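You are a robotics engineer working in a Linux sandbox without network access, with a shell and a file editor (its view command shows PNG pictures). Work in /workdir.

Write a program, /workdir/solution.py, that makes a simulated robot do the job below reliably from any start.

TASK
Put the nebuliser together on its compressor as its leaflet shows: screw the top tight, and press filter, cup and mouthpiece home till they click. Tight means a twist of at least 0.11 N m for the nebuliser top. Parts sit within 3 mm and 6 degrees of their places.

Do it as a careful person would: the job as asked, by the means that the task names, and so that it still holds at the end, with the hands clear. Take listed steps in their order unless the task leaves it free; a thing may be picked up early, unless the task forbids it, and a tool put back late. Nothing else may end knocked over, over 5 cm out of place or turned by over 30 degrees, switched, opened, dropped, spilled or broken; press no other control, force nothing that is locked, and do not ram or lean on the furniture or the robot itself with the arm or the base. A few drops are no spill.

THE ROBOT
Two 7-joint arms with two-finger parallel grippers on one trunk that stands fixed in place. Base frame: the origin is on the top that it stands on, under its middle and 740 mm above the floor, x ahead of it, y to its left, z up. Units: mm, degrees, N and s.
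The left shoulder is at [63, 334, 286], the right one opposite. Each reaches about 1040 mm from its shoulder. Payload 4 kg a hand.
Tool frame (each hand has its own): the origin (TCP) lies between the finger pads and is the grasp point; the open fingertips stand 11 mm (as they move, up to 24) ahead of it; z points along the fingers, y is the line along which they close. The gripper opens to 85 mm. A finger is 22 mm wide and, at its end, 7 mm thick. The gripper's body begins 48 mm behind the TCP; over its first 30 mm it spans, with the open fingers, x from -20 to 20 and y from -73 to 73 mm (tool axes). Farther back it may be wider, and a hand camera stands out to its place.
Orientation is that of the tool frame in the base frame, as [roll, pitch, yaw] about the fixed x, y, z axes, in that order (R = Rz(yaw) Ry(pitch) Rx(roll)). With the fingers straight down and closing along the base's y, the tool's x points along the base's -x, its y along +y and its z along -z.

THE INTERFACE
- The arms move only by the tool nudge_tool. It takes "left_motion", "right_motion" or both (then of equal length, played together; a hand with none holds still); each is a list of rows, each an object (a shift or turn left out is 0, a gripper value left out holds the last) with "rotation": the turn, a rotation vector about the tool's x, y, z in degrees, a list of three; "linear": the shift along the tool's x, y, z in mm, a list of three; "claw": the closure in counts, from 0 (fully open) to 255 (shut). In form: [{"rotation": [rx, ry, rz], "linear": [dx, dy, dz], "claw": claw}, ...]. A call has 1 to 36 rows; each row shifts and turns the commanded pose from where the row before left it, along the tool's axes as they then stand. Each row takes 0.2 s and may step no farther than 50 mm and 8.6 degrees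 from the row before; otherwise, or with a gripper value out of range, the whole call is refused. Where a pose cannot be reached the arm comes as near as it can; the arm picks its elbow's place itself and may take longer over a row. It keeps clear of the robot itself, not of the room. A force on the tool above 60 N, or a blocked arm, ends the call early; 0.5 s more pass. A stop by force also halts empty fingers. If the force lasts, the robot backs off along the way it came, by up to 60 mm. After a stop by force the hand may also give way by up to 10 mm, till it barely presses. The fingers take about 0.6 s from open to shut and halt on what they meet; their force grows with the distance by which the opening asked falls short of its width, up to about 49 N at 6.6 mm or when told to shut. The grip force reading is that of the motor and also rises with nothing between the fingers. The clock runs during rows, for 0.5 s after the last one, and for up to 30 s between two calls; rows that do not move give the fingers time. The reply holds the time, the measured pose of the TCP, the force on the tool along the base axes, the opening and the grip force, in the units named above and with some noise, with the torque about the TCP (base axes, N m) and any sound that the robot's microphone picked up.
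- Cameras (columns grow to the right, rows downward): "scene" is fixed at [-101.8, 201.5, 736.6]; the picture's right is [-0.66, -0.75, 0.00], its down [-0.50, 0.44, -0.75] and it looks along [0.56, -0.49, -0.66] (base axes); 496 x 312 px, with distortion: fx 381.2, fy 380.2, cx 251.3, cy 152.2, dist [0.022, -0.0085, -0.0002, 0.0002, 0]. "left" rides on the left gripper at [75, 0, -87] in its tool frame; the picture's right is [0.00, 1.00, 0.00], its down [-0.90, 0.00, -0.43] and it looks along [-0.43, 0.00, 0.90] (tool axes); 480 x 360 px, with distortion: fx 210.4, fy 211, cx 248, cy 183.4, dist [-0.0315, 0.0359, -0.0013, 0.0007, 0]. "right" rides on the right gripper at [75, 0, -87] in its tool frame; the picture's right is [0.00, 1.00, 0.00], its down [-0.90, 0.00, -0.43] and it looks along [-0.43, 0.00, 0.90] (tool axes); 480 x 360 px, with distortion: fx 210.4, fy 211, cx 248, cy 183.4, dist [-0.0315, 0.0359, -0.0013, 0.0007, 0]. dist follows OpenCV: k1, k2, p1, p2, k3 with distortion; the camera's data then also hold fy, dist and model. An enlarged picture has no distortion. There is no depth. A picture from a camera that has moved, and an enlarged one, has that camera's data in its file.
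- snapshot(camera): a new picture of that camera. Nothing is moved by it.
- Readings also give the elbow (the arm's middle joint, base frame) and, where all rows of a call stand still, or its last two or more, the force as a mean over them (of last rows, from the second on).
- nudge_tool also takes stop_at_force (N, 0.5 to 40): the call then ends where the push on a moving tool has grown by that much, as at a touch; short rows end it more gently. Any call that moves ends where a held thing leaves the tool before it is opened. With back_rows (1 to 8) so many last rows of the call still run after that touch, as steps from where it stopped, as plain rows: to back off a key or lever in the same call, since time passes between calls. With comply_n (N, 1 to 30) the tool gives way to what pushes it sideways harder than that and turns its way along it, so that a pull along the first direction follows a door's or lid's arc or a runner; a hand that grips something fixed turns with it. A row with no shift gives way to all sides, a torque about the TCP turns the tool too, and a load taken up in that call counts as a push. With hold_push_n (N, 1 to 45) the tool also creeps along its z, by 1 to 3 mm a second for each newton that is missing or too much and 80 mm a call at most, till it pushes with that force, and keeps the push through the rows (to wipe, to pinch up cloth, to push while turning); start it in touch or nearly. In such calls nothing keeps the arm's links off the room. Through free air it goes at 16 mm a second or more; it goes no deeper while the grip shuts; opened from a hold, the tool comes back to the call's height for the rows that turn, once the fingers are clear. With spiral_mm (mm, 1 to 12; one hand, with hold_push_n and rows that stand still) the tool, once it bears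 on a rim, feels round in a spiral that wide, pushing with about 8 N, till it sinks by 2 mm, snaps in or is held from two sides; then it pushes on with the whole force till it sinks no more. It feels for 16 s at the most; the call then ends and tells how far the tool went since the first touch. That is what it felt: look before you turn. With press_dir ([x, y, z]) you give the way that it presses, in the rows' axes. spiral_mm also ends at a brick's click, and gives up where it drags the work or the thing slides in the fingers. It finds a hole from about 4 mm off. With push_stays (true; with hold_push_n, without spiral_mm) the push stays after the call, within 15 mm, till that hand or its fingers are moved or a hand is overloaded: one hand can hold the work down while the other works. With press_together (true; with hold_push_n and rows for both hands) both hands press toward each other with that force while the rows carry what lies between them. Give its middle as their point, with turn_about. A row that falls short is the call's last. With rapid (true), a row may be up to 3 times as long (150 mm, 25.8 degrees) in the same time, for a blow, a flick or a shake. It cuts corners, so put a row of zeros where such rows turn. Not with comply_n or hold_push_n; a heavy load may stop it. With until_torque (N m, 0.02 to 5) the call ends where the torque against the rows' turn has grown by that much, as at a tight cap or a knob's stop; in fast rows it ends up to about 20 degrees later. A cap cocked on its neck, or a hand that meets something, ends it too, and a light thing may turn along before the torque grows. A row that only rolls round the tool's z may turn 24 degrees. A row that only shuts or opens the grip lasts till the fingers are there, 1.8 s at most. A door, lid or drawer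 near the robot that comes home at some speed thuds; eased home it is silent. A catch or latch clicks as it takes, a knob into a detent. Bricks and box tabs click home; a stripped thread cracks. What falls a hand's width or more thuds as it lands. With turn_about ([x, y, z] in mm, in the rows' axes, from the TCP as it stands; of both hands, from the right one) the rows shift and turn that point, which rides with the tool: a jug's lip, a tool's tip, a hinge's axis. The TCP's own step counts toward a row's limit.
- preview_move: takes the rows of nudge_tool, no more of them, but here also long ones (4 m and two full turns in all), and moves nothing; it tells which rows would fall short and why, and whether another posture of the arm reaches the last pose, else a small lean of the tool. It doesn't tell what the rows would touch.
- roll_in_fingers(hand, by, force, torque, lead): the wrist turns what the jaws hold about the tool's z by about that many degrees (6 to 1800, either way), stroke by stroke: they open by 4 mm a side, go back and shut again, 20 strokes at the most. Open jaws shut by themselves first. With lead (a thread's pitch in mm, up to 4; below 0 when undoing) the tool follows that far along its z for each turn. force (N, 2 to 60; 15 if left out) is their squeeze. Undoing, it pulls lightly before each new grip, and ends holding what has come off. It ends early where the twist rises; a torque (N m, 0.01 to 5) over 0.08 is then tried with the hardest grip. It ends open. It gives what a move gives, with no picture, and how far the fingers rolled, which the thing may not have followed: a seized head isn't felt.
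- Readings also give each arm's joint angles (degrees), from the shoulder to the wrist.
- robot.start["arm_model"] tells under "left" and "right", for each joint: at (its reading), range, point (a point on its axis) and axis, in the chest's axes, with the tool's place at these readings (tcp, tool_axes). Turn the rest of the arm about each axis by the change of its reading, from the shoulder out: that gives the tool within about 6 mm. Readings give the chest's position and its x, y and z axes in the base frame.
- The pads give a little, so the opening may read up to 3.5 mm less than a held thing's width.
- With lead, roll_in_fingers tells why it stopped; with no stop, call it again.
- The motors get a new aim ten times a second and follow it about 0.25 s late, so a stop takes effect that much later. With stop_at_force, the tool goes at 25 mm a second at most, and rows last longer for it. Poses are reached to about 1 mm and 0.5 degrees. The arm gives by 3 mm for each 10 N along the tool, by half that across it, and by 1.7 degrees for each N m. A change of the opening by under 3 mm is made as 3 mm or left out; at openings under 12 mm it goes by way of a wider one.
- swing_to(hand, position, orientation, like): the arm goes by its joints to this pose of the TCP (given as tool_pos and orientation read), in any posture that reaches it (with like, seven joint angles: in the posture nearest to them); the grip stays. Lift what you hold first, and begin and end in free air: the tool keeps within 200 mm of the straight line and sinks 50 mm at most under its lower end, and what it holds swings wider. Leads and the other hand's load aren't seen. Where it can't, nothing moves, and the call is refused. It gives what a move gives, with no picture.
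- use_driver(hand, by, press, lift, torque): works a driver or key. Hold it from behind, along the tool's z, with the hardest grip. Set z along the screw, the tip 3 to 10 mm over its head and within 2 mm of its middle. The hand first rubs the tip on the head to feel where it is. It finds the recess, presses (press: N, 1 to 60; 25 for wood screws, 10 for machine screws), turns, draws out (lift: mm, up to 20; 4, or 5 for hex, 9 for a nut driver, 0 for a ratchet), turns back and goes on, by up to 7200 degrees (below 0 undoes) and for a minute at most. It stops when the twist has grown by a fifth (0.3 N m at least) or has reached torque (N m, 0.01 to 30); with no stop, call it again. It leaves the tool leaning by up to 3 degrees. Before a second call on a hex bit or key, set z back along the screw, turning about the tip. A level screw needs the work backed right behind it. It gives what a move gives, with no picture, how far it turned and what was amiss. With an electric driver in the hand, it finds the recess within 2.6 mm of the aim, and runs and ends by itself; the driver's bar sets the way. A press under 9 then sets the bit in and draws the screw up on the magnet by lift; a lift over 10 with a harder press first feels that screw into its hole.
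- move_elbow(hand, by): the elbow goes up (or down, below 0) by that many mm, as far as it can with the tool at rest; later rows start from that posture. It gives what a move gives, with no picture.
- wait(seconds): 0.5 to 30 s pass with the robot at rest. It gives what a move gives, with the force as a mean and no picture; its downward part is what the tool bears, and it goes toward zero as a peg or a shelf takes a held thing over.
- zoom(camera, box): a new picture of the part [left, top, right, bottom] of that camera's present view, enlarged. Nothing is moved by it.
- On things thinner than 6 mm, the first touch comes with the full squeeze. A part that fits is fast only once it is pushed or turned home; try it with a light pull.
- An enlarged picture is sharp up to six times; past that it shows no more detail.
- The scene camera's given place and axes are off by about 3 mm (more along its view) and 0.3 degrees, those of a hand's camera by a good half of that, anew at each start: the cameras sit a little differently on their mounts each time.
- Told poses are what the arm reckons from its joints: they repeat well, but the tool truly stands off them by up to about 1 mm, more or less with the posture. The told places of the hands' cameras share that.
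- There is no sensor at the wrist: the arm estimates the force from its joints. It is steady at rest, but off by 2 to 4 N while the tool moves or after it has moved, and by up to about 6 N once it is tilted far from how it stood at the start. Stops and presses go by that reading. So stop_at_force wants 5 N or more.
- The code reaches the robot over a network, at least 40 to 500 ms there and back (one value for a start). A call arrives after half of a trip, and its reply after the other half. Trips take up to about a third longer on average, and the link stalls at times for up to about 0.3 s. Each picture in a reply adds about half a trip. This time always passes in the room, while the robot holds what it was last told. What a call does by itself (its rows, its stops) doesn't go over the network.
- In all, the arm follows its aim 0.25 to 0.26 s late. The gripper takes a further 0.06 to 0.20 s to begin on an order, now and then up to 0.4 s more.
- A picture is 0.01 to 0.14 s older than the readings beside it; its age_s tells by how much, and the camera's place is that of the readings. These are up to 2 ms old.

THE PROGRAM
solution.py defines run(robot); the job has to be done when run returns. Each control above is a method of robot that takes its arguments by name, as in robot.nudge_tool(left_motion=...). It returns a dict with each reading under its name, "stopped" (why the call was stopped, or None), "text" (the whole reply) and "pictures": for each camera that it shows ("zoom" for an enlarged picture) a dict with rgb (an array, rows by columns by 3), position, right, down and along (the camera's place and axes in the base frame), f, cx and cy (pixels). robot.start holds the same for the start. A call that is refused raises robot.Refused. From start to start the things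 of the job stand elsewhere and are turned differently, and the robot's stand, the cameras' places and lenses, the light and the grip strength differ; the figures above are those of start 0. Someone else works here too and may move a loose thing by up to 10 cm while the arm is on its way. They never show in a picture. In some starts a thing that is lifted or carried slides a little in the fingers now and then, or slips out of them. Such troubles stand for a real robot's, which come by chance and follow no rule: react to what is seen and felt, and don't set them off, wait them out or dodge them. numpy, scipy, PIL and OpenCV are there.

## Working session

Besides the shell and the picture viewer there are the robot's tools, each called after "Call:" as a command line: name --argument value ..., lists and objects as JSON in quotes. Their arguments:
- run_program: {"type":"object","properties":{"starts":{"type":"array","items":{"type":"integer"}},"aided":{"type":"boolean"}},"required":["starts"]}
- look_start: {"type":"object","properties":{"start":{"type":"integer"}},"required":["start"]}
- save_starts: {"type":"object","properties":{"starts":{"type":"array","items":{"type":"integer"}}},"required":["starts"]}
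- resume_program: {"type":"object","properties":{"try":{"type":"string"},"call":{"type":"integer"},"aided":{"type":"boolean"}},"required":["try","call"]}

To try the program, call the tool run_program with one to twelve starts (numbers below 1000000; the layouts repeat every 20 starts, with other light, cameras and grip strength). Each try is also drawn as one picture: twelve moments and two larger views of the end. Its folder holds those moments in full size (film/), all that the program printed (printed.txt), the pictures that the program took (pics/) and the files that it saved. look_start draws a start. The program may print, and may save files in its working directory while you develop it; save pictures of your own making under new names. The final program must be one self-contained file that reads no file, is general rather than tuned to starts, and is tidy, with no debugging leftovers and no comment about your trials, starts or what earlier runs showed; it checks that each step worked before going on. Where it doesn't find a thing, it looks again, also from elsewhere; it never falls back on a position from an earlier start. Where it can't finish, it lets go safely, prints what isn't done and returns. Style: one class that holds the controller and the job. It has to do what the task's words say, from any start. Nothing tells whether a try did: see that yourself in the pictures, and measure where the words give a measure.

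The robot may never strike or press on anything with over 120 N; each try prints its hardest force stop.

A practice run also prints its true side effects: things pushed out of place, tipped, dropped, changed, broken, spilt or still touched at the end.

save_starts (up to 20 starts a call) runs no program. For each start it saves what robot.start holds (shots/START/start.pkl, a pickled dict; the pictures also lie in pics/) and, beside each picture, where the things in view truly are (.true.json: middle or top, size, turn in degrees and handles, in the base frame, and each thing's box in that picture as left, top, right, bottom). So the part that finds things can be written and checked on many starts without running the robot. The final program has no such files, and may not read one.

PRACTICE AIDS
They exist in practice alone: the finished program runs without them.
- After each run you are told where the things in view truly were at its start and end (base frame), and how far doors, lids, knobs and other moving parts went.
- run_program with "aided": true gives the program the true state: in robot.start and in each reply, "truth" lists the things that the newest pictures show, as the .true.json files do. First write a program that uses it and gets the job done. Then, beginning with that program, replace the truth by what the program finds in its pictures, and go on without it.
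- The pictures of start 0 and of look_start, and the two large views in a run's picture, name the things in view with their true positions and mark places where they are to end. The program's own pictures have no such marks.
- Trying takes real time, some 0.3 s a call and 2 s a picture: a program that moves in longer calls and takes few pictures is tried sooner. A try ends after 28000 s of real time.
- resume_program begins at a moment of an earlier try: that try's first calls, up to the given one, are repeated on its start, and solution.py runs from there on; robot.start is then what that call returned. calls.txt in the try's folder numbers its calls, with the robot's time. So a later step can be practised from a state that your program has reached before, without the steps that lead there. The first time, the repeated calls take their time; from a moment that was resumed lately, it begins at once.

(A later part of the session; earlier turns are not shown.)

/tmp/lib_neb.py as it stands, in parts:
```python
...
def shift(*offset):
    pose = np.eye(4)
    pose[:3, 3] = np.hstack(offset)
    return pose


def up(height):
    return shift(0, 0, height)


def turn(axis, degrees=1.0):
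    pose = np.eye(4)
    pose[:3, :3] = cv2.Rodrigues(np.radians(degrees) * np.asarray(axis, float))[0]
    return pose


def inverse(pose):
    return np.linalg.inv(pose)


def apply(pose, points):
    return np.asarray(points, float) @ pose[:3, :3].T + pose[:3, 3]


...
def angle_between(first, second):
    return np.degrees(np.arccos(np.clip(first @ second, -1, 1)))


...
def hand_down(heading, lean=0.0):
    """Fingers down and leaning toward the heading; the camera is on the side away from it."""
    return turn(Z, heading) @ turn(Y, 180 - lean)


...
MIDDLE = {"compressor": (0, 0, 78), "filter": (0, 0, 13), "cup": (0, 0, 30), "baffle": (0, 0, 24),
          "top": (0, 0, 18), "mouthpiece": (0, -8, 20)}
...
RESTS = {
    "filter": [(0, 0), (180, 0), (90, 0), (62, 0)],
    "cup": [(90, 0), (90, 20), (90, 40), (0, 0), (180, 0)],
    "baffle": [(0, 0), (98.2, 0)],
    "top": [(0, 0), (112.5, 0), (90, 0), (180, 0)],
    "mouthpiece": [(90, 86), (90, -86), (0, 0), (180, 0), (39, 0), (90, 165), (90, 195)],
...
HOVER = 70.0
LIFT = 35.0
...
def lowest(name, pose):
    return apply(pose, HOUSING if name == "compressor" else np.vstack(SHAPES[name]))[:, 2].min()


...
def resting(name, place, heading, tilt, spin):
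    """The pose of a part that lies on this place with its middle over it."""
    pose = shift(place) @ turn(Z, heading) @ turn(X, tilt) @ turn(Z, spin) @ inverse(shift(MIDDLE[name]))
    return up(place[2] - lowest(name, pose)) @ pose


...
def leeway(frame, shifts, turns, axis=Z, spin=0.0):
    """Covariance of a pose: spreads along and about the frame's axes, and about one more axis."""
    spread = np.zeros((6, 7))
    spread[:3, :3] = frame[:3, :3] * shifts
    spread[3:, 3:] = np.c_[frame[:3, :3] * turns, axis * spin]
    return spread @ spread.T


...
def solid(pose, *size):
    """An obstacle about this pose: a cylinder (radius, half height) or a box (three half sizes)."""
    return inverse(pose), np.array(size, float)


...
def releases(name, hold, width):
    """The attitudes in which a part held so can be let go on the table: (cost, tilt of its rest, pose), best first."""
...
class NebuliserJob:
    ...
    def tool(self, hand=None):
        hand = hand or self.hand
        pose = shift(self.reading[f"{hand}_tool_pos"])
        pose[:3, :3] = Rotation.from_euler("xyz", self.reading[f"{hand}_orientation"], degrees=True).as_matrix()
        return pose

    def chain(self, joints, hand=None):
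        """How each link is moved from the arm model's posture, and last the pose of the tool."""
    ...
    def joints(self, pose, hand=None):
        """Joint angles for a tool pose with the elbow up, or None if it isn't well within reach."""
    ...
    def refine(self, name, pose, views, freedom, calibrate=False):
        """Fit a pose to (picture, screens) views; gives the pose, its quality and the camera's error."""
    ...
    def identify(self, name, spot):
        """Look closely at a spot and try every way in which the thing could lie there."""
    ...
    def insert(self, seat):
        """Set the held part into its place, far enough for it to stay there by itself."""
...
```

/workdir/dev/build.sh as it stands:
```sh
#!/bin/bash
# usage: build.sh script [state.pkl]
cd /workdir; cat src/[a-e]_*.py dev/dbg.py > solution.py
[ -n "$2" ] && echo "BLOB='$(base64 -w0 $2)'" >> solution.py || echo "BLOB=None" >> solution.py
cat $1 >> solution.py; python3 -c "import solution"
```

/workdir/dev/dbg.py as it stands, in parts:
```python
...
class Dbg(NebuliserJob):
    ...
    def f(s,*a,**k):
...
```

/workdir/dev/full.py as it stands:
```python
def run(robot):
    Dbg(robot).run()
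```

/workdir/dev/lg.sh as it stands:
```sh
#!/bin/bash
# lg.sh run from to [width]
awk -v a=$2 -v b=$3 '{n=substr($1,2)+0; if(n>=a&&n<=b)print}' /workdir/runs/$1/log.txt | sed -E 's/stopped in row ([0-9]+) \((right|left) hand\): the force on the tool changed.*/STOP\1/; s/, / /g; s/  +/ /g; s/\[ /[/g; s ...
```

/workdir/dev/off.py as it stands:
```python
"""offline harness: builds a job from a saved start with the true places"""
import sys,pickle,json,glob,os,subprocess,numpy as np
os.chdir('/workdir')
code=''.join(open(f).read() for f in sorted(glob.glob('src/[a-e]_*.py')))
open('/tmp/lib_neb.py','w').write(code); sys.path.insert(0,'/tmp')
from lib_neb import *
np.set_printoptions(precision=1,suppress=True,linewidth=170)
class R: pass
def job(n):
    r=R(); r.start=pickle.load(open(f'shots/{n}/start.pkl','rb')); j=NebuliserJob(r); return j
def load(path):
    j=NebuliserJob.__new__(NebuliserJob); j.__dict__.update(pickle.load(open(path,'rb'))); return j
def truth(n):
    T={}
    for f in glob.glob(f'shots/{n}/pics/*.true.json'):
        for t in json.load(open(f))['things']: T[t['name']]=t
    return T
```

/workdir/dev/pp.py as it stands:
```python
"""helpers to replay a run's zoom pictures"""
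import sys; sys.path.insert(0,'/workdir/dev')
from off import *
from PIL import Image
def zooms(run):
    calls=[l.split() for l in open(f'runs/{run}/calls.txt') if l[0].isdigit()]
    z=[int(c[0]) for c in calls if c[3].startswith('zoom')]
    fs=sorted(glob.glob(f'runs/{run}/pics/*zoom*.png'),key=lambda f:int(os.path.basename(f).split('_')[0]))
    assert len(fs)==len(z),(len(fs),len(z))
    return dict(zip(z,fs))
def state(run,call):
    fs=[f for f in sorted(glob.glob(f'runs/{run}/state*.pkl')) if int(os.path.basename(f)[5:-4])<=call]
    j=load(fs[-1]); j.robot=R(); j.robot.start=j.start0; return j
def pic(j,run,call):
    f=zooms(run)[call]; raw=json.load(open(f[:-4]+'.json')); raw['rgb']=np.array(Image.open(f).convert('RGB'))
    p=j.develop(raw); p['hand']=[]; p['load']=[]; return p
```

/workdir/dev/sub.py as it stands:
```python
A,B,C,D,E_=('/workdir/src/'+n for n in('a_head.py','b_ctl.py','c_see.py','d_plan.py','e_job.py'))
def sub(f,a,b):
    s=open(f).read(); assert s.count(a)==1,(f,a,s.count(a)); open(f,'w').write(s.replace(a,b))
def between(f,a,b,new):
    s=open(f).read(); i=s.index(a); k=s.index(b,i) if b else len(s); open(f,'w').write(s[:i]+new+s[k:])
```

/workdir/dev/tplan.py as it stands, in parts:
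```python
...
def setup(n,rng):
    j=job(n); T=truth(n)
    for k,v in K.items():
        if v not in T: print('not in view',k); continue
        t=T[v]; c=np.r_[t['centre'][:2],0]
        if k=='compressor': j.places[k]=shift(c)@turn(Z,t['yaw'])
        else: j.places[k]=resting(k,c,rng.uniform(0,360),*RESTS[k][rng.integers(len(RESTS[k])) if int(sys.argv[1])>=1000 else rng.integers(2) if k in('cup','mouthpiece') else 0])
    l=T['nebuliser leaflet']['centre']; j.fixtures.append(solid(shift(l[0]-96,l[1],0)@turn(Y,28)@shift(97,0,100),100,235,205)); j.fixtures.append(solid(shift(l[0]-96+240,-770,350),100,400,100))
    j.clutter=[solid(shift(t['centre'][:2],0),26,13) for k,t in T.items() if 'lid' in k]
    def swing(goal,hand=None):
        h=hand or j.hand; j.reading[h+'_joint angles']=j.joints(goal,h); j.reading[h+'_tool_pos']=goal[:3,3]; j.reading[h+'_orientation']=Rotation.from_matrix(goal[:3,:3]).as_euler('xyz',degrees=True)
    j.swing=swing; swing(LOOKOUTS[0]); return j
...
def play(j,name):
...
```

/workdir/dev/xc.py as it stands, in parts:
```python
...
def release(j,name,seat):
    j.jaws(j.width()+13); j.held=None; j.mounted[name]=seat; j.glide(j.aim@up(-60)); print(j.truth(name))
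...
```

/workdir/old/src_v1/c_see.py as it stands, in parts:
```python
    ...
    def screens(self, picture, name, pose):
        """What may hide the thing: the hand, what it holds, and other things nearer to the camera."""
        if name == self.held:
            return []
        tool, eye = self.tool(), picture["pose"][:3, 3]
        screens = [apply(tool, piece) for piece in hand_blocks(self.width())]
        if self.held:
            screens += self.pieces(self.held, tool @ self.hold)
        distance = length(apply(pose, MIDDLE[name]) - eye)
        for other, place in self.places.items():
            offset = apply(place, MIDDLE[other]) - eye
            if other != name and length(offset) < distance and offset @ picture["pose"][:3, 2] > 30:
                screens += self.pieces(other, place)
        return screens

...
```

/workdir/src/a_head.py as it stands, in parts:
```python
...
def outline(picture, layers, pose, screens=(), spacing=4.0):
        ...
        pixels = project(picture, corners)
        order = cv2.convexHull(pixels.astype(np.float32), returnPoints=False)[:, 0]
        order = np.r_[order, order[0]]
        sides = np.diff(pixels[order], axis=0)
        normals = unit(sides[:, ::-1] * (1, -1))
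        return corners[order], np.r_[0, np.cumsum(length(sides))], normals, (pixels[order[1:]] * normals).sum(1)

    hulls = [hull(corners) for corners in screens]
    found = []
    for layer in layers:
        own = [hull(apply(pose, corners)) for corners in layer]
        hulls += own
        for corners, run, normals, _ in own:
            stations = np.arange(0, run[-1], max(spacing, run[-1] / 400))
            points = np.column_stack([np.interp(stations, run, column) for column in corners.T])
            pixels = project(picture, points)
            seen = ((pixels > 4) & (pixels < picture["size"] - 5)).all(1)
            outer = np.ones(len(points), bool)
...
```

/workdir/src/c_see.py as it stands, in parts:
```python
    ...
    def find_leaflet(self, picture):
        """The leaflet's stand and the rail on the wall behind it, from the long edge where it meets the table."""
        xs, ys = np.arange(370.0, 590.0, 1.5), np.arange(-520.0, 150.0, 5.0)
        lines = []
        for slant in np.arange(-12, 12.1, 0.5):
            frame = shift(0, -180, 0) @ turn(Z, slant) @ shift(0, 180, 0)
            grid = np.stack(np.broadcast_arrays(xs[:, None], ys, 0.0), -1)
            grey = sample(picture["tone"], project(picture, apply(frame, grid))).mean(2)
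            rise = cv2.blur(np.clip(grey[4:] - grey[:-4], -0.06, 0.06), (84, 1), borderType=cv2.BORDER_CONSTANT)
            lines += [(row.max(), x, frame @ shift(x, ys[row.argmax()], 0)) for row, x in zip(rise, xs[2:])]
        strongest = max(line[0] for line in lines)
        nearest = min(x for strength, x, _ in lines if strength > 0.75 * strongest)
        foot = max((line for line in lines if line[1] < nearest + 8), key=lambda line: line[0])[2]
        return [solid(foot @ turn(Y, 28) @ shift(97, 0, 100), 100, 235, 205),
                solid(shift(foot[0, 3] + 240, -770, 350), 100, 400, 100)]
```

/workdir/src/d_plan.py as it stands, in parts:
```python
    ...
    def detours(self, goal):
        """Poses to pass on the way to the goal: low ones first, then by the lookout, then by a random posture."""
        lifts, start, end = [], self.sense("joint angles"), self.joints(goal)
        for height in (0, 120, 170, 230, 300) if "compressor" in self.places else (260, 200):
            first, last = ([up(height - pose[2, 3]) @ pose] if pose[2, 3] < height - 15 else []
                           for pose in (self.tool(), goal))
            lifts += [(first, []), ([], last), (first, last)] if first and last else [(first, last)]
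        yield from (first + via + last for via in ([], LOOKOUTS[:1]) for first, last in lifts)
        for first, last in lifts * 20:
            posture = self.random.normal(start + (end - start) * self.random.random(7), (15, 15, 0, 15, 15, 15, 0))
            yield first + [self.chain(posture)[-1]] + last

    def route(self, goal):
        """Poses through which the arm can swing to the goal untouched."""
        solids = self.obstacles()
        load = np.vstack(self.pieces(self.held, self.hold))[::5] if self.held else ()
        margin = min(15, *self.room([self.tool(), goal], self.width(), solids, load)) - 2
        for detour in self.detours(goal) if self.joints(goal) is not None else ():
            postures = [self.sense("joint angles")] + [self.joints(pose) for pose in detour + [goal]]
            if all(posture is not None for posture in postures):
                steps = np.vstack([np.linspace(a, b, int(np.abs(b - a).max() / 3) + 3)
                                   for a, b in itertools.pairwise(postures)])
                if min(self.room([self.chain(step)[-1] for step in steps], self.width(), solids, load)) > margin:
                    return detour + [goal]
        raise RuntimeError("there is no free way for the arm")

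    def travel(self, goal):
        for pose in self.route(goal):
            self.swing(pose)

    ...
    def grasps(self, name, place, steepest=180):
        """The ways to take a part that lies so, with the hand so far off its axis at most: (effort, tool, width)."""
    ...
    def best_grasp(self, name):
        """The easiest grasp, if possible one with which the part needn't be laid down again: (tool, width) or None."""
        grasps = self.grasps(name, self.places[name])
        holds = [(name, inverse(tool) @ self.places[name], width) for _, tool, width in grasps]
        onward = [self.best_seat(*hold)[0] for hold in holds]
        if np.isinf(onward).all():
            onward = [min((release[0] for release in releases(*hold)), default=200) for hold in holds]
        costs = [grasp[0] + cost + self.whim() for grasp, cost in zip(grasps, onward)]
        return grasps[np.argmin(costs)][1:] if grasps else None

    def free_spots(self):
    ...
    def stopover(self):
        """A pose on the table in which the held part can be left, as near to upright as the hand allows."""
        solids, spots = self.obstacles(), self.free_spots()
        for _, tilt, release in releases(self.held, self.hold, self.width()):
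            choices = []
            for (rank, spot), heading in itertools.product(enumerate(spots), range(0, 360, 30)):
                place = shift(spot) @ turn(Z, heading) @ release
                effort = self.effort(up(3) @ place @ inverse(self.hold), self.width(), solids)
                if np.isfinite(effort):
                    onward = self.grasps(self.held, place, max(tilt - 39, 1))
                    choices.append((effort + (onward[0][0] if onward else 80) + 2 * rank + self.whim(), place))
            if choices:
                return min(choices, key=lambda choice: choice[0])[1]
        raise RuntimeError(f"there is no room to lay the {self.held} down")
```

```bash
cd /workdir && python3 - <<'EOF'
import sys; sys.path.insert(0,'dev')
from sub import *
between(D,'        for first, last in lifts * 20','    def route','''        wrist = -self.arms[self.hand]["lengths"][2] * Z
        for first, last in lifts * 20:
            share = self.random.uniform(0.1, 0.9)
            pose = self.chain(start + (end - start) * self.random.normal(share, 0.15, 7))[-1]
            target = self.random.normal(apply((1 - share) * self.tool() + share * goal, wrist), 70)
            yield first + [shift(target - apply(pose, wrist)) @ pose] + last

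''')
sub(D,'then by the lookout, then by a random posture."""','then the lookout, then random ones."""')
sub(D,'"""Poses through which the arm can swing to the goal untouched."""','"""Poses through which the arm can swing to the goal untouched; none if there is no such way."""')
sub(D,'''        raise RuntimeError("there is no free way for the arm")

    def travel(self, goal):
        for pose in self.route(goal):
''','''        return []

    def travel(self, goal):
        route = self.route(goal)
        if not route:
            raise RuntimeError("there is no free way for the arm")
        for pose in route:
''')
sub(D,'''        return grasps[np.argmin(costs)][1:] if grasps else None
''','''        best = [grasps[index][1:] for index in np.argsort(costs)[:4]]
        return next(((tool, width) for tool, width in best if self.route(tool @ up(-HOVER))), None)
''')
sub(D,'''            if choices:
                return min(choices, key=lambda choice: choice[0])[1]
''','''            for _, place in sorted(choices, key=lambda choice: choice[0])[:2]:
                if self.route(up(LIFT) @ place @ inverse(self.hold)):
                    return place
''')
sub(C,'solid(shift(foot[0, 3] + 240, -770, 350), 100, 400, 100)','solid(shift(foot[0, 3] + 245, -770, 360), 100, 400, 70)')
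sub('/workdir/dev/tplan.py','240,-770,350),100,400,100','245,-770,360),100,400,70')
EOF
(python3 dev/tplan.py 0 2 10 12 15 > /tmp/a0.txt 2>&1 & sleep 2; python3 dev/tplan.py 1000 6 10 12 > /tmp/a1.txt 2>&1; wait); cat /tmp/a0.txt /tmp/a1.txt
```

```text
2 f:(0)l20w27e9 c:(90)l10w38>5,l0w38e3 b:(0)l0w12e8 t:(0)l20w45e8 m:(90)l4w56>90,l20w56u>0,l10w28e7 10s
10 f:(0)l0w27e7 c:(90)l10w38>5,l0w38e3 b:(0)l0w12e8 t:(0)l20w45e8 m:(90)l20w56u>0,l10w28e10 12s
12 f:(0)l20w27e9 c:(90)l25w38>90,l20w38u>0,l0w38e3 b:(0)l0w12e8 t:(0)l10w22e5 m:(90)l11w56>15,l0w28e7 8s
15 f:(0)l0w27e9 c:(90)l30w38u>90,l20w38u>5,l0w38e3 b:(0)l0w12e8 t:(0)l0w45e6 m:(90)l11w56>90,l20w56u>7,l10w28e11 21s
6 f:(0)l0w27e7 c:(0)l10w38e4 b:(98)l28w12>0,l0w12e8 t:(180)l45w45>90,l45w45>14,l0w45e6 m:(90)l16w36u>90,l20w56u>0,l0w28e7 16s
10 f:(90)l20w27>7,l0w27e7 c:(90)l18w38>5,l0w38e3 b:(98)l8w12>15,l0w12e8 t:(180)l45w45>90,l42w45>14,l0w45e6 m:(180)l20w56u>97,l20w56u>0,l0w28e7 21s
12 f:(0)l20w27e9 c:(0)l30w38ue8 b:(98)l26w12>98,l28w12>0,l0w12e8 t:(112)Hl27w45>28,l10w45e6 m:(90)l20w28>15,l0w28e6 20s
```

```bash
cd /workdir && python3 - <<'EOF'
import sys; sys.path.insert(0,'dev')
from sub import *
between(A,'    found = []\n    for (tilt, spin), roll, tip',None,'''
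    def touching(tool):
        """The part's pose when it or the hand first touches the table, and how far it then has to fall."""
        pose = tool @ hold
        floor, hand = lowest(name, pose), (apply(tool, spheres[:, :3])[:, 2] - spheres[:, 3]).min() - 1
        return shift(-apply(pose, MIDDLE[name])[:2], -min(floor, hand)) @ pose, floor - hand

    found = [(200, 180, touching(hand_down(0))[0])]
    for (tilt, spin), roll, tip in itertools.product(RESTS[name], rolls, (0, -rock / 2, rock / 2, -rock, rock)):
        tool = resting(name, np.zeros(3), 0, tilt, spin + roll) @ grasp @ turn(Y, tip)
        strain = angle_between(tool[:3, 2], -Z) ** 2 / 200 + 60 * abs(tool[2, 1])
        if strain < 30:
            pose, fall = touching(tool)
            if fall < 3:
                found.append((strain + 0.7 * tilt + 0.8 * abs(tip), tilt, pose))
    return sorted(found, key=lambda release: release[0])


''')
sub(D,'[min((release[0] for release in releases(*hold)), default=200) for hold in holds]','[releases(*hold)[0][0] for hold in holds]')
EOF
cat > dev/t10.py <<'EOF'
from pp import *
import tplan
j=state('027_start11',360); print(list(j.places))
def swing(goal,hand=None):
    h=hand or j.hand; j.reading[h+'_joint angles']=j.joints(goal,h); j.reading[h+'_tool_pos']=goal[:3,3]; j.reading[h+'_orientation']=Rotation.from_matrix(goal[:3,:3]).as_euler('xyz',degrees=True)
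j.swing=swing; print(tplan.play(j,'mouthpiece'))
run='027_start18'
for c,spot in ((325,(360,-88)),(342,(360,-88)),(352,(360,-88)),(360,(360,-88)),(370,(360,-88)),(371,(70,-495)),(361,(254,-481)),(330,(342,-280))):
    j=state(run,c); p=pic(j,run,c); j.picture=lambda *a:p; j.places.pop('mouthpiece',0); j.held=None; n='mouthpiece'
    pose,q=j.identify(n,np.array([*spot,16.])); s=f'{c} q{q:.2f} {apply(pose,MIDDLE[n])} {angle_between(pose[:3,2],Z):.0f}'
    keep=RESTS[n]; RESTS[n]=[r for r in keep if r[0]!=39]; pose,q=j.identify(n,np.array([*spot,16.])); RESTS[n]=keep
    fits=[j.refine(n,shift(apply(pose,MIDDLE[n]))@turn(t)@shift(-apply(pose,MIDDLE[n]))@pose,[(p,[])],leeway(np.eye(4),(5,5,2),(15,15,15))) for t in np.random.default_rng(0).normal(0,15,(12,3))]
    pose,q2,_=max(fits,key=lambda f:f[1]); print(s,f'| without {q:.2f} free {q2:.2f} {angle_between(pose[:3,2],Z):.0f}')
EOF
cd dev; python3 t10.py
```

```text
['compressor', 'mouthpiece']
['(180)', 'l30w28u', '>90,', 'l20w28u', '>7,', 'l0w28', 'e7']
325 q0.86 [364.3 -82.   19.6] 39 | without 0.60 free 0.76 75
342 q0.88 [363.6 -81.7  19.6] 39 | without 0.63 free 0.67 97
352 q0.81 [364.4 -81.7  19.6] 39 | without 0.62 free 0.73 178
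360 q0.89 [364.  -82.6  19.6] 39 | without 0.61 free 0.71 101
370 q0.90 [364.  -81.4  19.6] 39 | without 0.65 free 0.72 84
371 q0.55 [  67.9 -476.    22.2] 90 | without 0.55 free 0.63 92
361 q0.50 [ 266.7 -485.9   22.2] 90 | without 0.50 free 0.51 90
330 q0.00 [ 342.  -280.    13.9] 90 | without 0.00 free 0.20 122
```

```bash
cd /workdir && dev/build.sh dev/full.py; dev/lg.sh 027_start15 14 75 120 | grep -vE "FIT|ID " | head -40
```

```text
[14] >> calibrate
[15] swing [289.2 -261.2 200.6] [-179.9 0.2 -73.2] F [0.0 1.9 0.7] Tz 0.22 w 85.2 0.0 
[16] wait seco [289.3 -261.2 200.5] [-179.9 0.2 -73.1] F [0.0 1.9 0.7] Tz 0.21 w 85.2 0.0 
[18] swing [293.7 -279.7 200.0] [-179.7 0.0 11.7] F [-0.8 0.9 -0.7] Tz -0.01 w 85.2 0.1 
[19] swing [297.2 -300.2 199.6] [-180.0 0.1 96.8] F [-1.5 1.0 -0.5] Tz 0.08 w 85.2 0.1 
[20] wait seco [297.2 -300.2 199.6] [-180.0 0.1 96.8] F [-1.5 1.0 -0.5] Tz 0.08 w 85.2 0.0 
[22] swing [275.4 -285.1 290.1] [-180.0 0.0 12.0] F [0.3 0.8 0.0] Tz -0.03 w 85.2 0.2 
[23] wait seco [275.3 -285.1 289.9] [-180.0 0.0 12.0] F [0.3 0.8 0.0] Tz -0.04 w 85.2 0.0 
[24] CAM [0.27 -0.18 1.36 0.07 0.05 0.02]
[24] >> best_grasp filter
[24] -> lean 10 w 27 cpu 1.7 [52. 41. -0. 106. 15. 38. 56.]
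[24] >> change_hands
[25] swing [400.1 -199.7 320.0] [-179.9 0.0 0.0] F [-1.0 0.9 -1.6] Tz -0.19 w 85.2 0.0 
[26] swing [249.6 -639.8 400.1] [-179.7 -0.1 -29.9] F [-0.2 1.5 -0.8] Tz 0.01 w 85.2 0.0 
[27] swing [491.3 137.6 405.9] [-179.1 0.9 -55.4] F [-0.1 0.5 -0.1] Tz -0.12 w 85.2 0.0 
[28] swing [400.2 -200.1 319.8] [-179.9 -0.1 -0.1] F [2.2 1.3 0.3] Tz -0.02 w 85.2 0.0 
[28] >> advance filter
[28] >> survey
[29] swing [400.3 -199.9 320.0] [180.0 -0.1 -0.1] F [2.3 1.3 0.2] Tz -0.04 w 85.2 0.0 
[35] >> calibrate
[36] swing [361.0 -241.0 259.6] [-179.9 0.2 -76.8] F [0.7 0.3 0.9] Tz 0.01 w 85.2 0.0 
[37] swing [314.8 -270.6 200.2] [179.9 0.2 -153.6] F [1.1 1.2 0.5] Tz 0.09 w 85.2 0.1 
[38] wait seco [315.0 -270.6 200.2] [179.9 0.2 -153.5] F [1.2 1.2 0.6] Tz 0.07 w 85.2 0.0 
[40] swing [296.2 -278.7 199.4] [-179.8 0.1 -68.8] F [0.7 1.4 -0.2] Tz -0.01 w 85.2 0.1 
[41] swing [278.3 -285.2 199.6] [179.9 0.0 16.4] F [0.8 -0.7 1.4] Tz 0.02 w 85.2 0.1 
[42] wait seco [278.3 -285.1 199.7] [179.9 0.0 16.4] F [0.8 -0.7 1.4] Tz 0.06 w 85.2 0.0 
[44] swing [290.4 -260.9 289.6] [180.0 -0.1 -68.6] F [2.0 -0.5 -0.4] Tz -0.03 w 85.2 0.0 
[45] wait seco [290.3 -260.9 289.8] [-179.9 -0.2 -68.6] F [1.9 -0.6 -0.4] Tz 0.0 w 85.2 0.0 
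[46] CAM [1.65 1.62 2.72 0.22 -0.02 -0.03]
[46] >> best_grasp filter
[46] -> lean 0 w 27 cpu 2.1 [49. 43. 0. 101. -0. 36. -4.]
[46] >> pick filter
[47] nudge [290.3 -260.9 289.8] [-179.9 -0.1 -68.6] F [1.9 -0.5 -0.5] Tz -0.02 w 39.6 0.1 
[48] swing [367.8 -24.9 102.6] [179.9 -0.1 -45.1] F [1.3 -0.1 -0.1] Tz 0.03 w 39.6 0.0 
[50] nudge stop [366.0 -27.1 65.9] [-180.0 -0.1 -45.1] F [2.2 -0.8 0.2] Tz 0.02 w 39.6 0.2 
[52] nudge stop [366.9 -27.3 31.5] [-180.0 -0.1 -45.1] F [1.2 -1.1 0.7] Tz 0.01 w 39.6 0.0 
[54] nudge [367.0 -27.4 31.6] [-180.0 -0.1 -45.1] F [1.1 -1.2 0.9] Tz 0.0 w 26.8 37.7 
[56] nudge stop [366.5 -26.9 66.7] [-180.0 -0.1 -45.1] F [0.5 0.1 0.1] Tz -0.05 w 26.8 37.4 
[57] >> insert
[58] swing [366.3 -27.0 120.7] [-180.0 -0.1 -45.1] F [0.4 0.8 0.1] Tz -0.02 w 26.8 37.1 
```

Call:
run_program --starts '[1,11,12,16,18,7,43,48]' --aided true

```text
start 1: the program ran to its end; ended at 1678 s after 1120 calls; force stops 0; side effects: neb mouth on the floor; picture: runs/028_start1/film.png
truly, at the start (base frame, mm): nebuliser compressor middle [356.0, -196.0, 46.0], turned 30.0 degrees; green baffle middle [203.0, -327.0, 28.0], turned 86.0 degrees; yellow air filter middle [424.0, -373.0, 11.0], turned -34.0 degrees; medicine cup middle [149.0, -76.0, 19.0], turned -90.0 degrees; nebuliser top middle [183.0, -186.0, 23.0], turned 21.0 degrees; white mouthpiece middle [223.0, -110.0, 13.0], turned 88.0 degrees; yellow pot lid middle [400.0, 7.0, 6.0], turned -65.0 degrees; teal pot lid middle [469.0, 83.0, 6.0], turned -54.0 degrees; red pot lid middle [398.0, 82.0, 6.0], turned -76.0 degrees; blue pot lid middle [323.0, 8.0, 6.0], turned -87.0 degrees; purple pot lid middle [322.0, 81.0, 6.0], turned -98.0 degrees; nebuliser leaflet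 middle [612.0, -285.0, 133.0], turned -91.0 degrees; orange pot lid middle [254.0, 9.0, 6.0], turned -109.0 degrees; green pot lid middle [256.0, 80.0, 6.0], turned -120.0 degrees
truly, at the end (base frame, mm): nebuliser compressor middle [357.0, -197.0, 46.0], turned 27.0 degrees; green baffle middle [329.0, -221.0, 126.0], turned 97.0 degrees; yellow air filter middle [404.0, -192.0, 89.0], turned -22.0 degrees; medicine cup middle [329.0, -221.0, 107.0], turned -96.0 degrees; nebuliser top middle [329.0, -221.0, 147.0], turned 108.0 degrees; nebuliser leaflet middle [612.0, -285.0, 133.0], turned -91.0 degrees; yellow pot lid middle [400.0, 7.0, 6.0], turned -65.0 degrees; blue pot lid middle [323.0, 8.0, 6.0], turned -87.0 degrees; orange pot lid middle [254.0, 9.0, 6.0], turned -109.0 degrees; carousel base middle [358.0, 240.0, 41.0], turned -90.0 degrees; red pot lid middle [398.0, 82.0, 6.0], turned -76.0 degrees; teal pot lid middle [469.0, 83.0, 6.0], turned -54.0 degrees; purple pot lid middle [322.0, 81.0, 6.0], turned -98.0 degrees; carousel leaflet middle [627.0, 280.0, 133.0], turned -90.0 degrees; green pot lid middle [256.0, 80.0, 6.0], turned -120.0 degrees; grey locking disc middle [318.0, 580.0, 9.0], turned -90.0 degrees
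(cup) (mou) [277] Setback: the mouthpiece has slipped out of the hand.
[334] Setback: the mouthpiece doesn't sit in its place.
[390] Setback: the mouthpiece doesn't sit in its place.
[446] Setback: the mouthpiece doesn't sit in its place.
[502] Setback: the mouthpiece doesn't sit in its place.
[558] Setback: the mouthpiece doesn't sit in its place.
[614] Setback: the mouthpiece doesn't sit in its place.
[670] Setback: the mouthpiece doesn't sit in its place.
[726] Setback: the mouthpiece doesn't sit in its place.
[782] Setback: the mouthpiece doesn't sit in its place.
[838] Setback: the mouthpiece doesn't sit in its place.
[894] Setback: the mouthpiece doesn't sit in its place.
[950] Setback: the mouthpiece doesn't sit in its place.
[1006] Setback: the mouthpiece doesn't sit in its place.
[1062] Setback: the mouthpiece doesn't sit in its place.
[1118] Setback: the mouthpiece doesn't sit in its place.
Not done: mouthpiece.

start 11: the program ran to its end; ended at 593 s after 396 calls; force stops 0; side effects: none; picture: runs/028_start11/film.png
truly, at the start (base frame, mm): nebuliser compressor middle [414.0, -80.0, 46.0], turned 71.0 degrees; green baffle middle [459.0, -230.0, 28.0], turned 137.0 degrees; yellow air filter middle [381.0, -275.0, 11.0], turned 106.0 degrees; medicine cup middle [145.0, -127.0, 19.0], turned -4.0 degrees; nebuliser top middle [277.0, -182.0, 23.0], turned 54.0 degrees; white mouthpiece middle [172.0, -232.0, 13.0], turned 106.0 degrees; nebuliser leaflet middle [621.0, -162.0, 133.0], turned -92.0 degrees; yellow pot lid middle [400.0, 107.0, 6.0], turned -65.0 degrees; teal pot lid middle [469.0, 183.0, 6.0], turned -54.0 degrees; blue pot lid middle [323.0, 108.0, 6.0], turned -87.0 degrees; red pot lid middle [398.0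, 182.0, 6.0], turned -76.0 degrees; purple pot lid middle [322.0, 181.0, 6.0], turned -98.0 degrees; orange pot lid middle [254.0, 109.0, 6.0], turned -109.0 degrees
truly, at the end (base frame, mm): nebuliser compressor middle [416.0, -79.0, 46.0], turned 66.0 degrees; green baffle middle [409.0, -115.0, 126.0], turned 114.0 degrees; yellow air filter middle [448.0, -45.0, 89.0], turned 128.0 degrees; medicine cup middle [409.0, -115.0, 107.0], turned -55.0 degrees; nebuliser top middle [409.0, -115.0, 147.0], turned -177.0 degrees; white mouthpiece middle [422.0, -121.0, 170.0], turned 66.0 degrees; nebuliser leaflet middle [621.0, -162.0, 133.0], turned -92.0 degrees; carousel base middle [358.0, 340.0, 41.0], turned -90.0 degrees; carousel leaflet middle [627.0, 380.0, 133.0], turned -90.0 degrees; yellow pot lid middle [400.0, 107.0, 6.0], turned -65.0 degrees; purple pot lid middle [322.0, 181.0, 6.0], turned -98.0 degrees; red pot lid middle [398.0, 182.0, 6.0], turned -76.0 degrees; blue pot lid middle [323.0, 108.0, 6.0], turned -87.0 degrees; green pot lid middle [256.0, 180.0, 6.0], turned -120.0 degrees
(cup) (cup) [111] Setback: the hand met something on its way.
(cup) [121] Setback: the hand met something on its way.
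(cup) [128] Setback: the cup has slipped out of the hand.
(cup) (mou) The nebuliser is put together.

start 12: the program ran to its end; ended at 610 s after 372 calls; force stops 0; side effects: none; picture: runs/028_start12/film.png
truly, at the start (base frame, mm): nebuliser compressor middle [256.0, -78.0, 46.0], turned 4.0 degrees; green baffle middle [263.0, 33.0, 28.0], turned 56.0 degrees; yellow air filter middle [106.0, -176.0, 11.0], turned -85.0 degrees; medicine cup middle [169.0, -243.0, 19.0], turned -13.0 degrees; nebuliser top middle [106.0, -111.0, 23.0], turned -132.0 degrees; white mouthpiece middle [338.0, -252.0, 13.0], turned 170.0 degrees; nebuliser leaflet middle [520.0, -140.0, 133.0], turned -86.0 degrees; teal pot lid middle [369.0, 183.0, 6.0], turned -54.0 degrees; yellow pot lid middle [300.0, 107.0, 6.0], turned -65.0 degrees; red pot lid middle [298.0, 182.0, 6.0], turned -76.0 degrees
truly, at the end (base frame, mm): nebuliser compressor middle [256.0, -78.0, 46.0], turned 4.0 degrees; yellow air filter middle [301.0, -91.0, 89.0], turned -111.0 degrees; medicine cup middle [221.0, -88.0, 107.0], turned 3.0 degrees; nebuliser top middle [221.0, -88.0, 147.0], turned 38.0 degrees; white mouthpiece middle [222.0, -102.0, 169.0], turned 3.0 degrees; nebuliser leaflet middle [520.0, -140.0, 133.0], turned -86.0 degrees; carousel leaflet middle [527.0, 380.0, 133.0], turned -90.0 degrees; carousel base middle [258.0, 340.0, 41.0], turned -90.0 degrees; red pot lid middle [298.0, 182.0, 6.0], turned -76.0 degrees; teal pot lid middle [369.0, 183.0, 6.0], turned -54.0 degrees; yellow pot lid middle [300.0, 107.0, 6.0], turned -65.0 degrees
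[27] Setback: the filter is no longer where it was.
(cup) (cup) [125] Setback: there is no free way for the arm.
(mou) The nebuliser is put together.

start 16: the program ran to its end; ended at 545 s after 394 calls; force stops 0; side effects: none; picture: runs/028_start16/film.png
truly, at the start (base frame, mm): nebuliser compressor middle [419.0, -142.0, 46.0], turned -51.0 degrees; green baffle middle [279.0, -338.0, 28.0], turned -28.0 degrees; yellow air filter middle [292.0, -283.0, 11.0], turned 76.0 degrees; medicine cup middle [168.0, -350.0, 19.0], turned -19.0 degrees; nebuliser top middle [435.0, -325.0, 23.0], turned -114.0 degrees; white mouthpiece middle [227.0, -124.0, 13.0], turned -101.0 degrees; nebuliser leaflet middle [627.0, -260.0, 133.0], turned -90.0 degrees; yellow pot lid middle [400.0, 7.0, 6.0], turned -65.0 degrees; teal pot lid middle [469.0, 83.0, 6.0], turned -54.0 degrees; red pot lid middle [398.0, 82.0, 6.0], turned -76.0 degrees; blue pot lid middle [323.0, 8.0, 6.0], turned -87.0 degrees; purple pot lid middle [322.0, 81.0, 6.0], turned -98.0 degrees; carousel leaflet middle [627.0, 280.0, 133.0], turned -90.0 degrees; orange pot lid middle [254.0, 9.0, 6.0], turned -109.0 degrees; green pot lid middle [256.0, 80.0, 6.0], turned -120.0 degrees; carousel base middle [358.0, 240.0, 41.0], turned -90.0 degrees
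truly, at the end (base frame, mm): nebuliser compressor middle [398.0, -193.0, 46.0], turned -60.0 degrees; yellow air filter middle [406.0, -239.0, 89.0], turned 47.0 degrees; medicine cup middle [373.0, -166.0, 107.0], turned -1.0 degrees; nebuliser top middle [373.0, -166.0, 147.0], turned 141.0 degrees; white mouthpiece middle [361.0, -173.0, 169.0], turned -60.0 degrees; nebuliser leaflet middle [627.0, -260.0, 133.0], turned -90.0 degrees; yellow pot lid middle [400.0, 7.0, 6.0], turned -65.0 degrees; blue pot lid middle [323.0, 8.0, 6.0], turned -87.0 degrees; orange pot lid middle [254.0, 9.0, 6.0], turned -109.0 degrees; carousel base middle [358.0, 240.0, 41.0], turned -90.0 degrees; red pot lid middle [398.0, 82.0, 6.0], turned -76.0 degrees; teal pot lid middle [469.0, 83.0, 6.0], turned -54.0 degrees; purple pot lid middle [322.0, 81.0, 6.0], turned -98.0 degrees; carousel leaflet middle [627.0, 280.0, 133.0], turned -90.0 degrees; green pot lid middle [256.0, 80.0, 6.0], turned -120.0 degrees
[39] Setback: the compressor is no longer where it was.
(cup) (cup) (mou) (mou) The nebuliser is put together.

start 18: the program ran to its end; ended at 484 s after 364 calls; force stops 0; side effects: none; picture: runs/028_start18/film.png
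truly, at the start (base frame, mm): nebuliser compressor middle [367.0, -307.0, 46.0], turned -52.0 degrees; green baffle middle [258.0, -36.0, 28.0], turned 42.0 degrees; yellow air filter middle [213.0, -249.0, 11.0], turned 133.0 degrees; medicine cup middle [179.0, -8.0, 19.0], turned -37.0 degrees; nebuliser top middle [112.0, -127.0, 23.0], turned 134.0 degrees; white mouthpiece middle [359.0, -107.0, 13.0], turned 41.0 degrees; yellow pot lid middle [350.0, 57.0, 6.0], turned -65.0 degrees; nebuliser leaflet middle [577.0, -220.0, 133.0], turned -90.0 degrees; blue pot lid middle [273.0, 58.0, 6.0], turned -87.0 degrees; red pot lid middle [348.0, 132.0, 6.0], turned -76.0 degrees; orange pot lid middle [204.0, 59.0, 6.0], turned -109.0 degrees; teal pot lid middle [419.0, 133.0, 6.0], turned -54.0 degrees; purple pot lid middle [272.0, 131.0, 6.0], turned -98.0 degrees; green pot lid middle [206.0, 130.0, 6.0], turned -120.0 degrees
truly, at the end (base frame, mm): nebuliser compressor middle [366.0, -309.0, 46.0], turned -56.0 degrees; green baffle middle [339.0, -284.0, 126.0], turned -13.0 degrees; yellow air filter middle [378.0, -354.0, 89.0], turned 47.0 degrees; medicine cup middle [339.0, -283.0, 107.0], turned 125.0 degrees; nebuliser top middle [339.0, -283.0, 147.0], turned -117.0 degrees; white mouthpiece middle [328.0, -291.0, 169.0], turned -56.0 degrees; nebuliser leaflet middle [577.0, -220.0, 133.0], turned -90.0 degrees; carousel leaflet middle [577.0, 330.0, 133.0], turned -90.0 degrees; carousel base middle [308.0, 290.0, 41.0], turned -90.0 degrees; yellow pot lid middle [350.0, 57.0, 6.0], turned -65.0 degrees; blue pot lid middle [273.0, 58.0, 6.0], turned -87.0 degrees; orange pot lid middle [204.0, 59.0, 6.0], turned -109.0 degrees
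(cup) (cup) (mou) The nebuliser is put together.

start 7: the program ran to its end; ended at 691 s after 425 calls; force stops 0; side effects: none; picture: runs/028_start7/film.png
truly, at the start (base frame, mm): nebuliser compressor middle [294.0, -161.0, 46.0], turned 162.0 degrees; green baffle middle [236.0, -38.0, 28.0], turned -80.0 degrees; yellow air filter middle [308.0, -280.0, 11.0], turned -26.0 degrees; medicine cup middle [141.0, -180.0, 19.0], turned 46.0 degrees; nebuliser top middle [191.0, -413.0, 23.0], turned -40.0 degrees; white mouthpiece middle [283.0, -355.0, 13.0], turned 148.0 degrees; nebuliser leaflet middle [535.0, -151.0, 133.0], turned -85.0 degrees; teal pot lid middle [419.0, 133.0, 6.0], turned -54.0 degrees; yellow pot lid middle [350.0, 57.0, 6.0], turned -65.0 degrees; red pot lid middle [348.0, 132.0, 6.0], turned -76.0 degrees; blue pot lid middle [273.0, 58.0, 6.0], turned -87.0 degrees; carousel leaflet middle [577.0, 330.0, 133.0], turned -90.0 degrees; purple pot lid middle [272.0, 131.0, 6.0], turned -98.0 degrees
truly, at the end (base frame, mm): nebuliser compressor middle [294.0, -159.0, 46.0], turned 157.0 degrees; yellow air filter middle [259.0, -127.0, 89.0], turned 86.0 degrees; medicine cup middle [330.0, -166.0, 107.0], turned -23.0 degrees; nebuliser top middle [330.0, -166.0, 147.0], turned -168.0 degrees; white mouthpiece middle [335.0, -153.0, 170.0], turned 157.0 degrees; nebuliser leaflet middle [535.0, -151.0, 133.0], turned -85.0 degrees; carousel leaflet middle [577.0, 330.0, 133.0], turned -90.0 degrees; carousel base middle [308.0, 290.0, 41.0], turned -90.0 degrees; yellow pot lid middle [350.0, 57.0, 6.0], turned -65.0 degrees; blue pot lid middle [273.0, 58.0, 6.0], turned -87.0 degrees; orange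 pot lid middle [204.0, 59.0, 6.0], turned -109.0 degrees
(cup) (cup) [119] Setback: there is no free way for the arm.
(cup) (mou) (mou) The nebuliser is put together.

start 43: the program ran to its end; ended at 510 s after 373 calls; force stops 0; side effects: none; picture: runs/028_start43/film.png
truly, at the start (base frame, mm): nebuliser compressor middle [361.0, -233.0, 46.0], turned 122.0 degrees; green baffle middle [225.0, -65.0, 28.0], turned -120.0 degrees; yellow air filter middle [288.0, -394.0, 11.0], turned 111.0 degrees; medicine cup middle [298.0, -83.0, 19.0], turned -51.0 degrees; nebuliser top middle [149.0, -84.0, 23.0], turned -113.0 degrees; white mouthpiece middle [206.0, -319.0, 13.0], turned -20.0 degrees; nebuliser leaflet middle [584.0, -163.0, 133.0], turned -93.0 degrees; yellow pot lid middle [400.0, 57.0, 6.0], turned -65.0 degrees; blue pot lid middle [323.0, 58.0, 6.0], turned -87.0 degrees; teal pot lid middle [469.0, 133.0, 6.0], turned -54.0 degrees; red pot lid middle [398.0, 132.0, 6.0], turned -76.0 degrees; purple pot lid middle [322.0, 131.0, 6.0], turned -98.0 degrees; orange pot lid middle [254.0, 59.0, 6.0], turned -109.0 degrees
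truly, at the end (base frame, mm): nebuliser compressor middle [360.0, -233.0, 46.0], turned 120.0 degrees; yellow air filter middle [352.0, -186.0, 89.0], turned 140.0 degrees; medicine cup middle [385.0, -260.0, 107.0], turned 120.0 degrees; nebuliser top middle [385.0, -260.0, 147.0], turned 36.0 degrees; white mouthpiece middle [397.0, -253.0, 169.0], turned 120.0 degrees; nebuliser leaflet middle [584.0, -163.0, 133.0], turned -93.0 degrees; carousel base middle [358.0, 290.0, 41.0], turned -90.0 degrees; yellow pot lid middle [400.0, 57.0, 6.0], turned -65.0 degrees; blue pot lid middle [323.0, 58.0, 6.0], turned -87.0 degrees; orange pot lid middle [254.0, 59.0, 6.0], turned -109.0 degrees; carousel leaflet middle [627.0, 330.0, 133.0], turned -90.0 degrees
[82] Setback: the cup has slipped out of the hand.
(cup) [118] Setback: the cup is no longer where it was.
(mou) [302] Setback: the mouthpiece has slipped out of the hand.
(mou) The nebuliser is put together.

start 48: the program ran to its end; ended at 752 s after 405 calls; force stops 0; side effects: none; picture: runs/028_start48/film.png
truly, at the start (base frame, mm): nebuliser compressor middle [413.0, -72.0, 46.0], turned 111.0 degrees; green baffle middle [192.0, 3.0, 28.0], turned 91.0 degrees; yellow air filter middle [290.0, -77.0, 11.0], turned 82.0 degrees; medicine cup middle [243.0, -206.0, 19.0], turned -61.0 degrees; nebuliser top middle [364.0, -302.0, 23.0], turned 52.0 degrees; white mouthpiece middle [138.0, -78.0, 13.0], turned 167.0 degrees; teal pot lid middle [469.0, 183.0, 6.0], turned -54.0 degrees; yellow pot lid middle [400.0, 107.0, 6.0], turned -65.0 degrees; nebuliser leaflet middle [623.0, -189.0, 133.0], turned -90.0 degrees; red pot lid middle [398.0, 182.0, 6.0],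 turned -76.0 degrees; blue pot lid middle [323.0, 108.0, 6.0], turned -87.0 degrees; purple pot lid middle [322.0, 181.0, 6.0], turned -98.0 degrees; carousel leaflet middle [627.0, 380.0, 133.0], turned -90.0 degrees; orange pot lid middle [254.0, 109.0, 6.0], turned -109.0 degrees; green pot lid middle [256.0, 180.0, 6.0], turned -120.0 degrees
truly, at the end (base frame, mm): nebuliser compressor middle [414.0, -71.0, 46.0], turned 108.0 degrees; yellow air filter middle [416.0, -24.0, 89.0], turned 85.0 degrees; medicine cup middle [432.0, -103.0, 107.0], turned -133.0 degrees; nebuliser top middle [432.0, -103.0, 147.0], turned -96.0 degrees; white mouthpiece middle [445.0, -99.0, 169.0], turned 108.0 degrees; nebuliser leaflet middle [623.0, -189.0, 133.0], turned -90.0 degrees; carousel base middle [358.0, 340.0, 41.0], turned -90.0 degrees; carousel leaflet middle [627.0, 380.0, 133.0], turned -90.0 degrees; yellow pot lid middle [400.0, 107.0, 6.0], turned -65.0 degrees; purple pot lid middle [322.0, 181.0, 6.0], turned -98.0 degrees; red pot lid middle [398.0, 182.0, 6.0], turned -76.0 degrees; blue pot lid middle [323.0, 108.0, 6.0], turned -87.0 degrees; green pot lid middle [256.0, 180.0, 6.0], turned -120.0 degrees
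(cup) (mou) (mou) [334] Setback: the mouthpiece has slipped out of the hand.
(mou) The nebuliser is put together.
```

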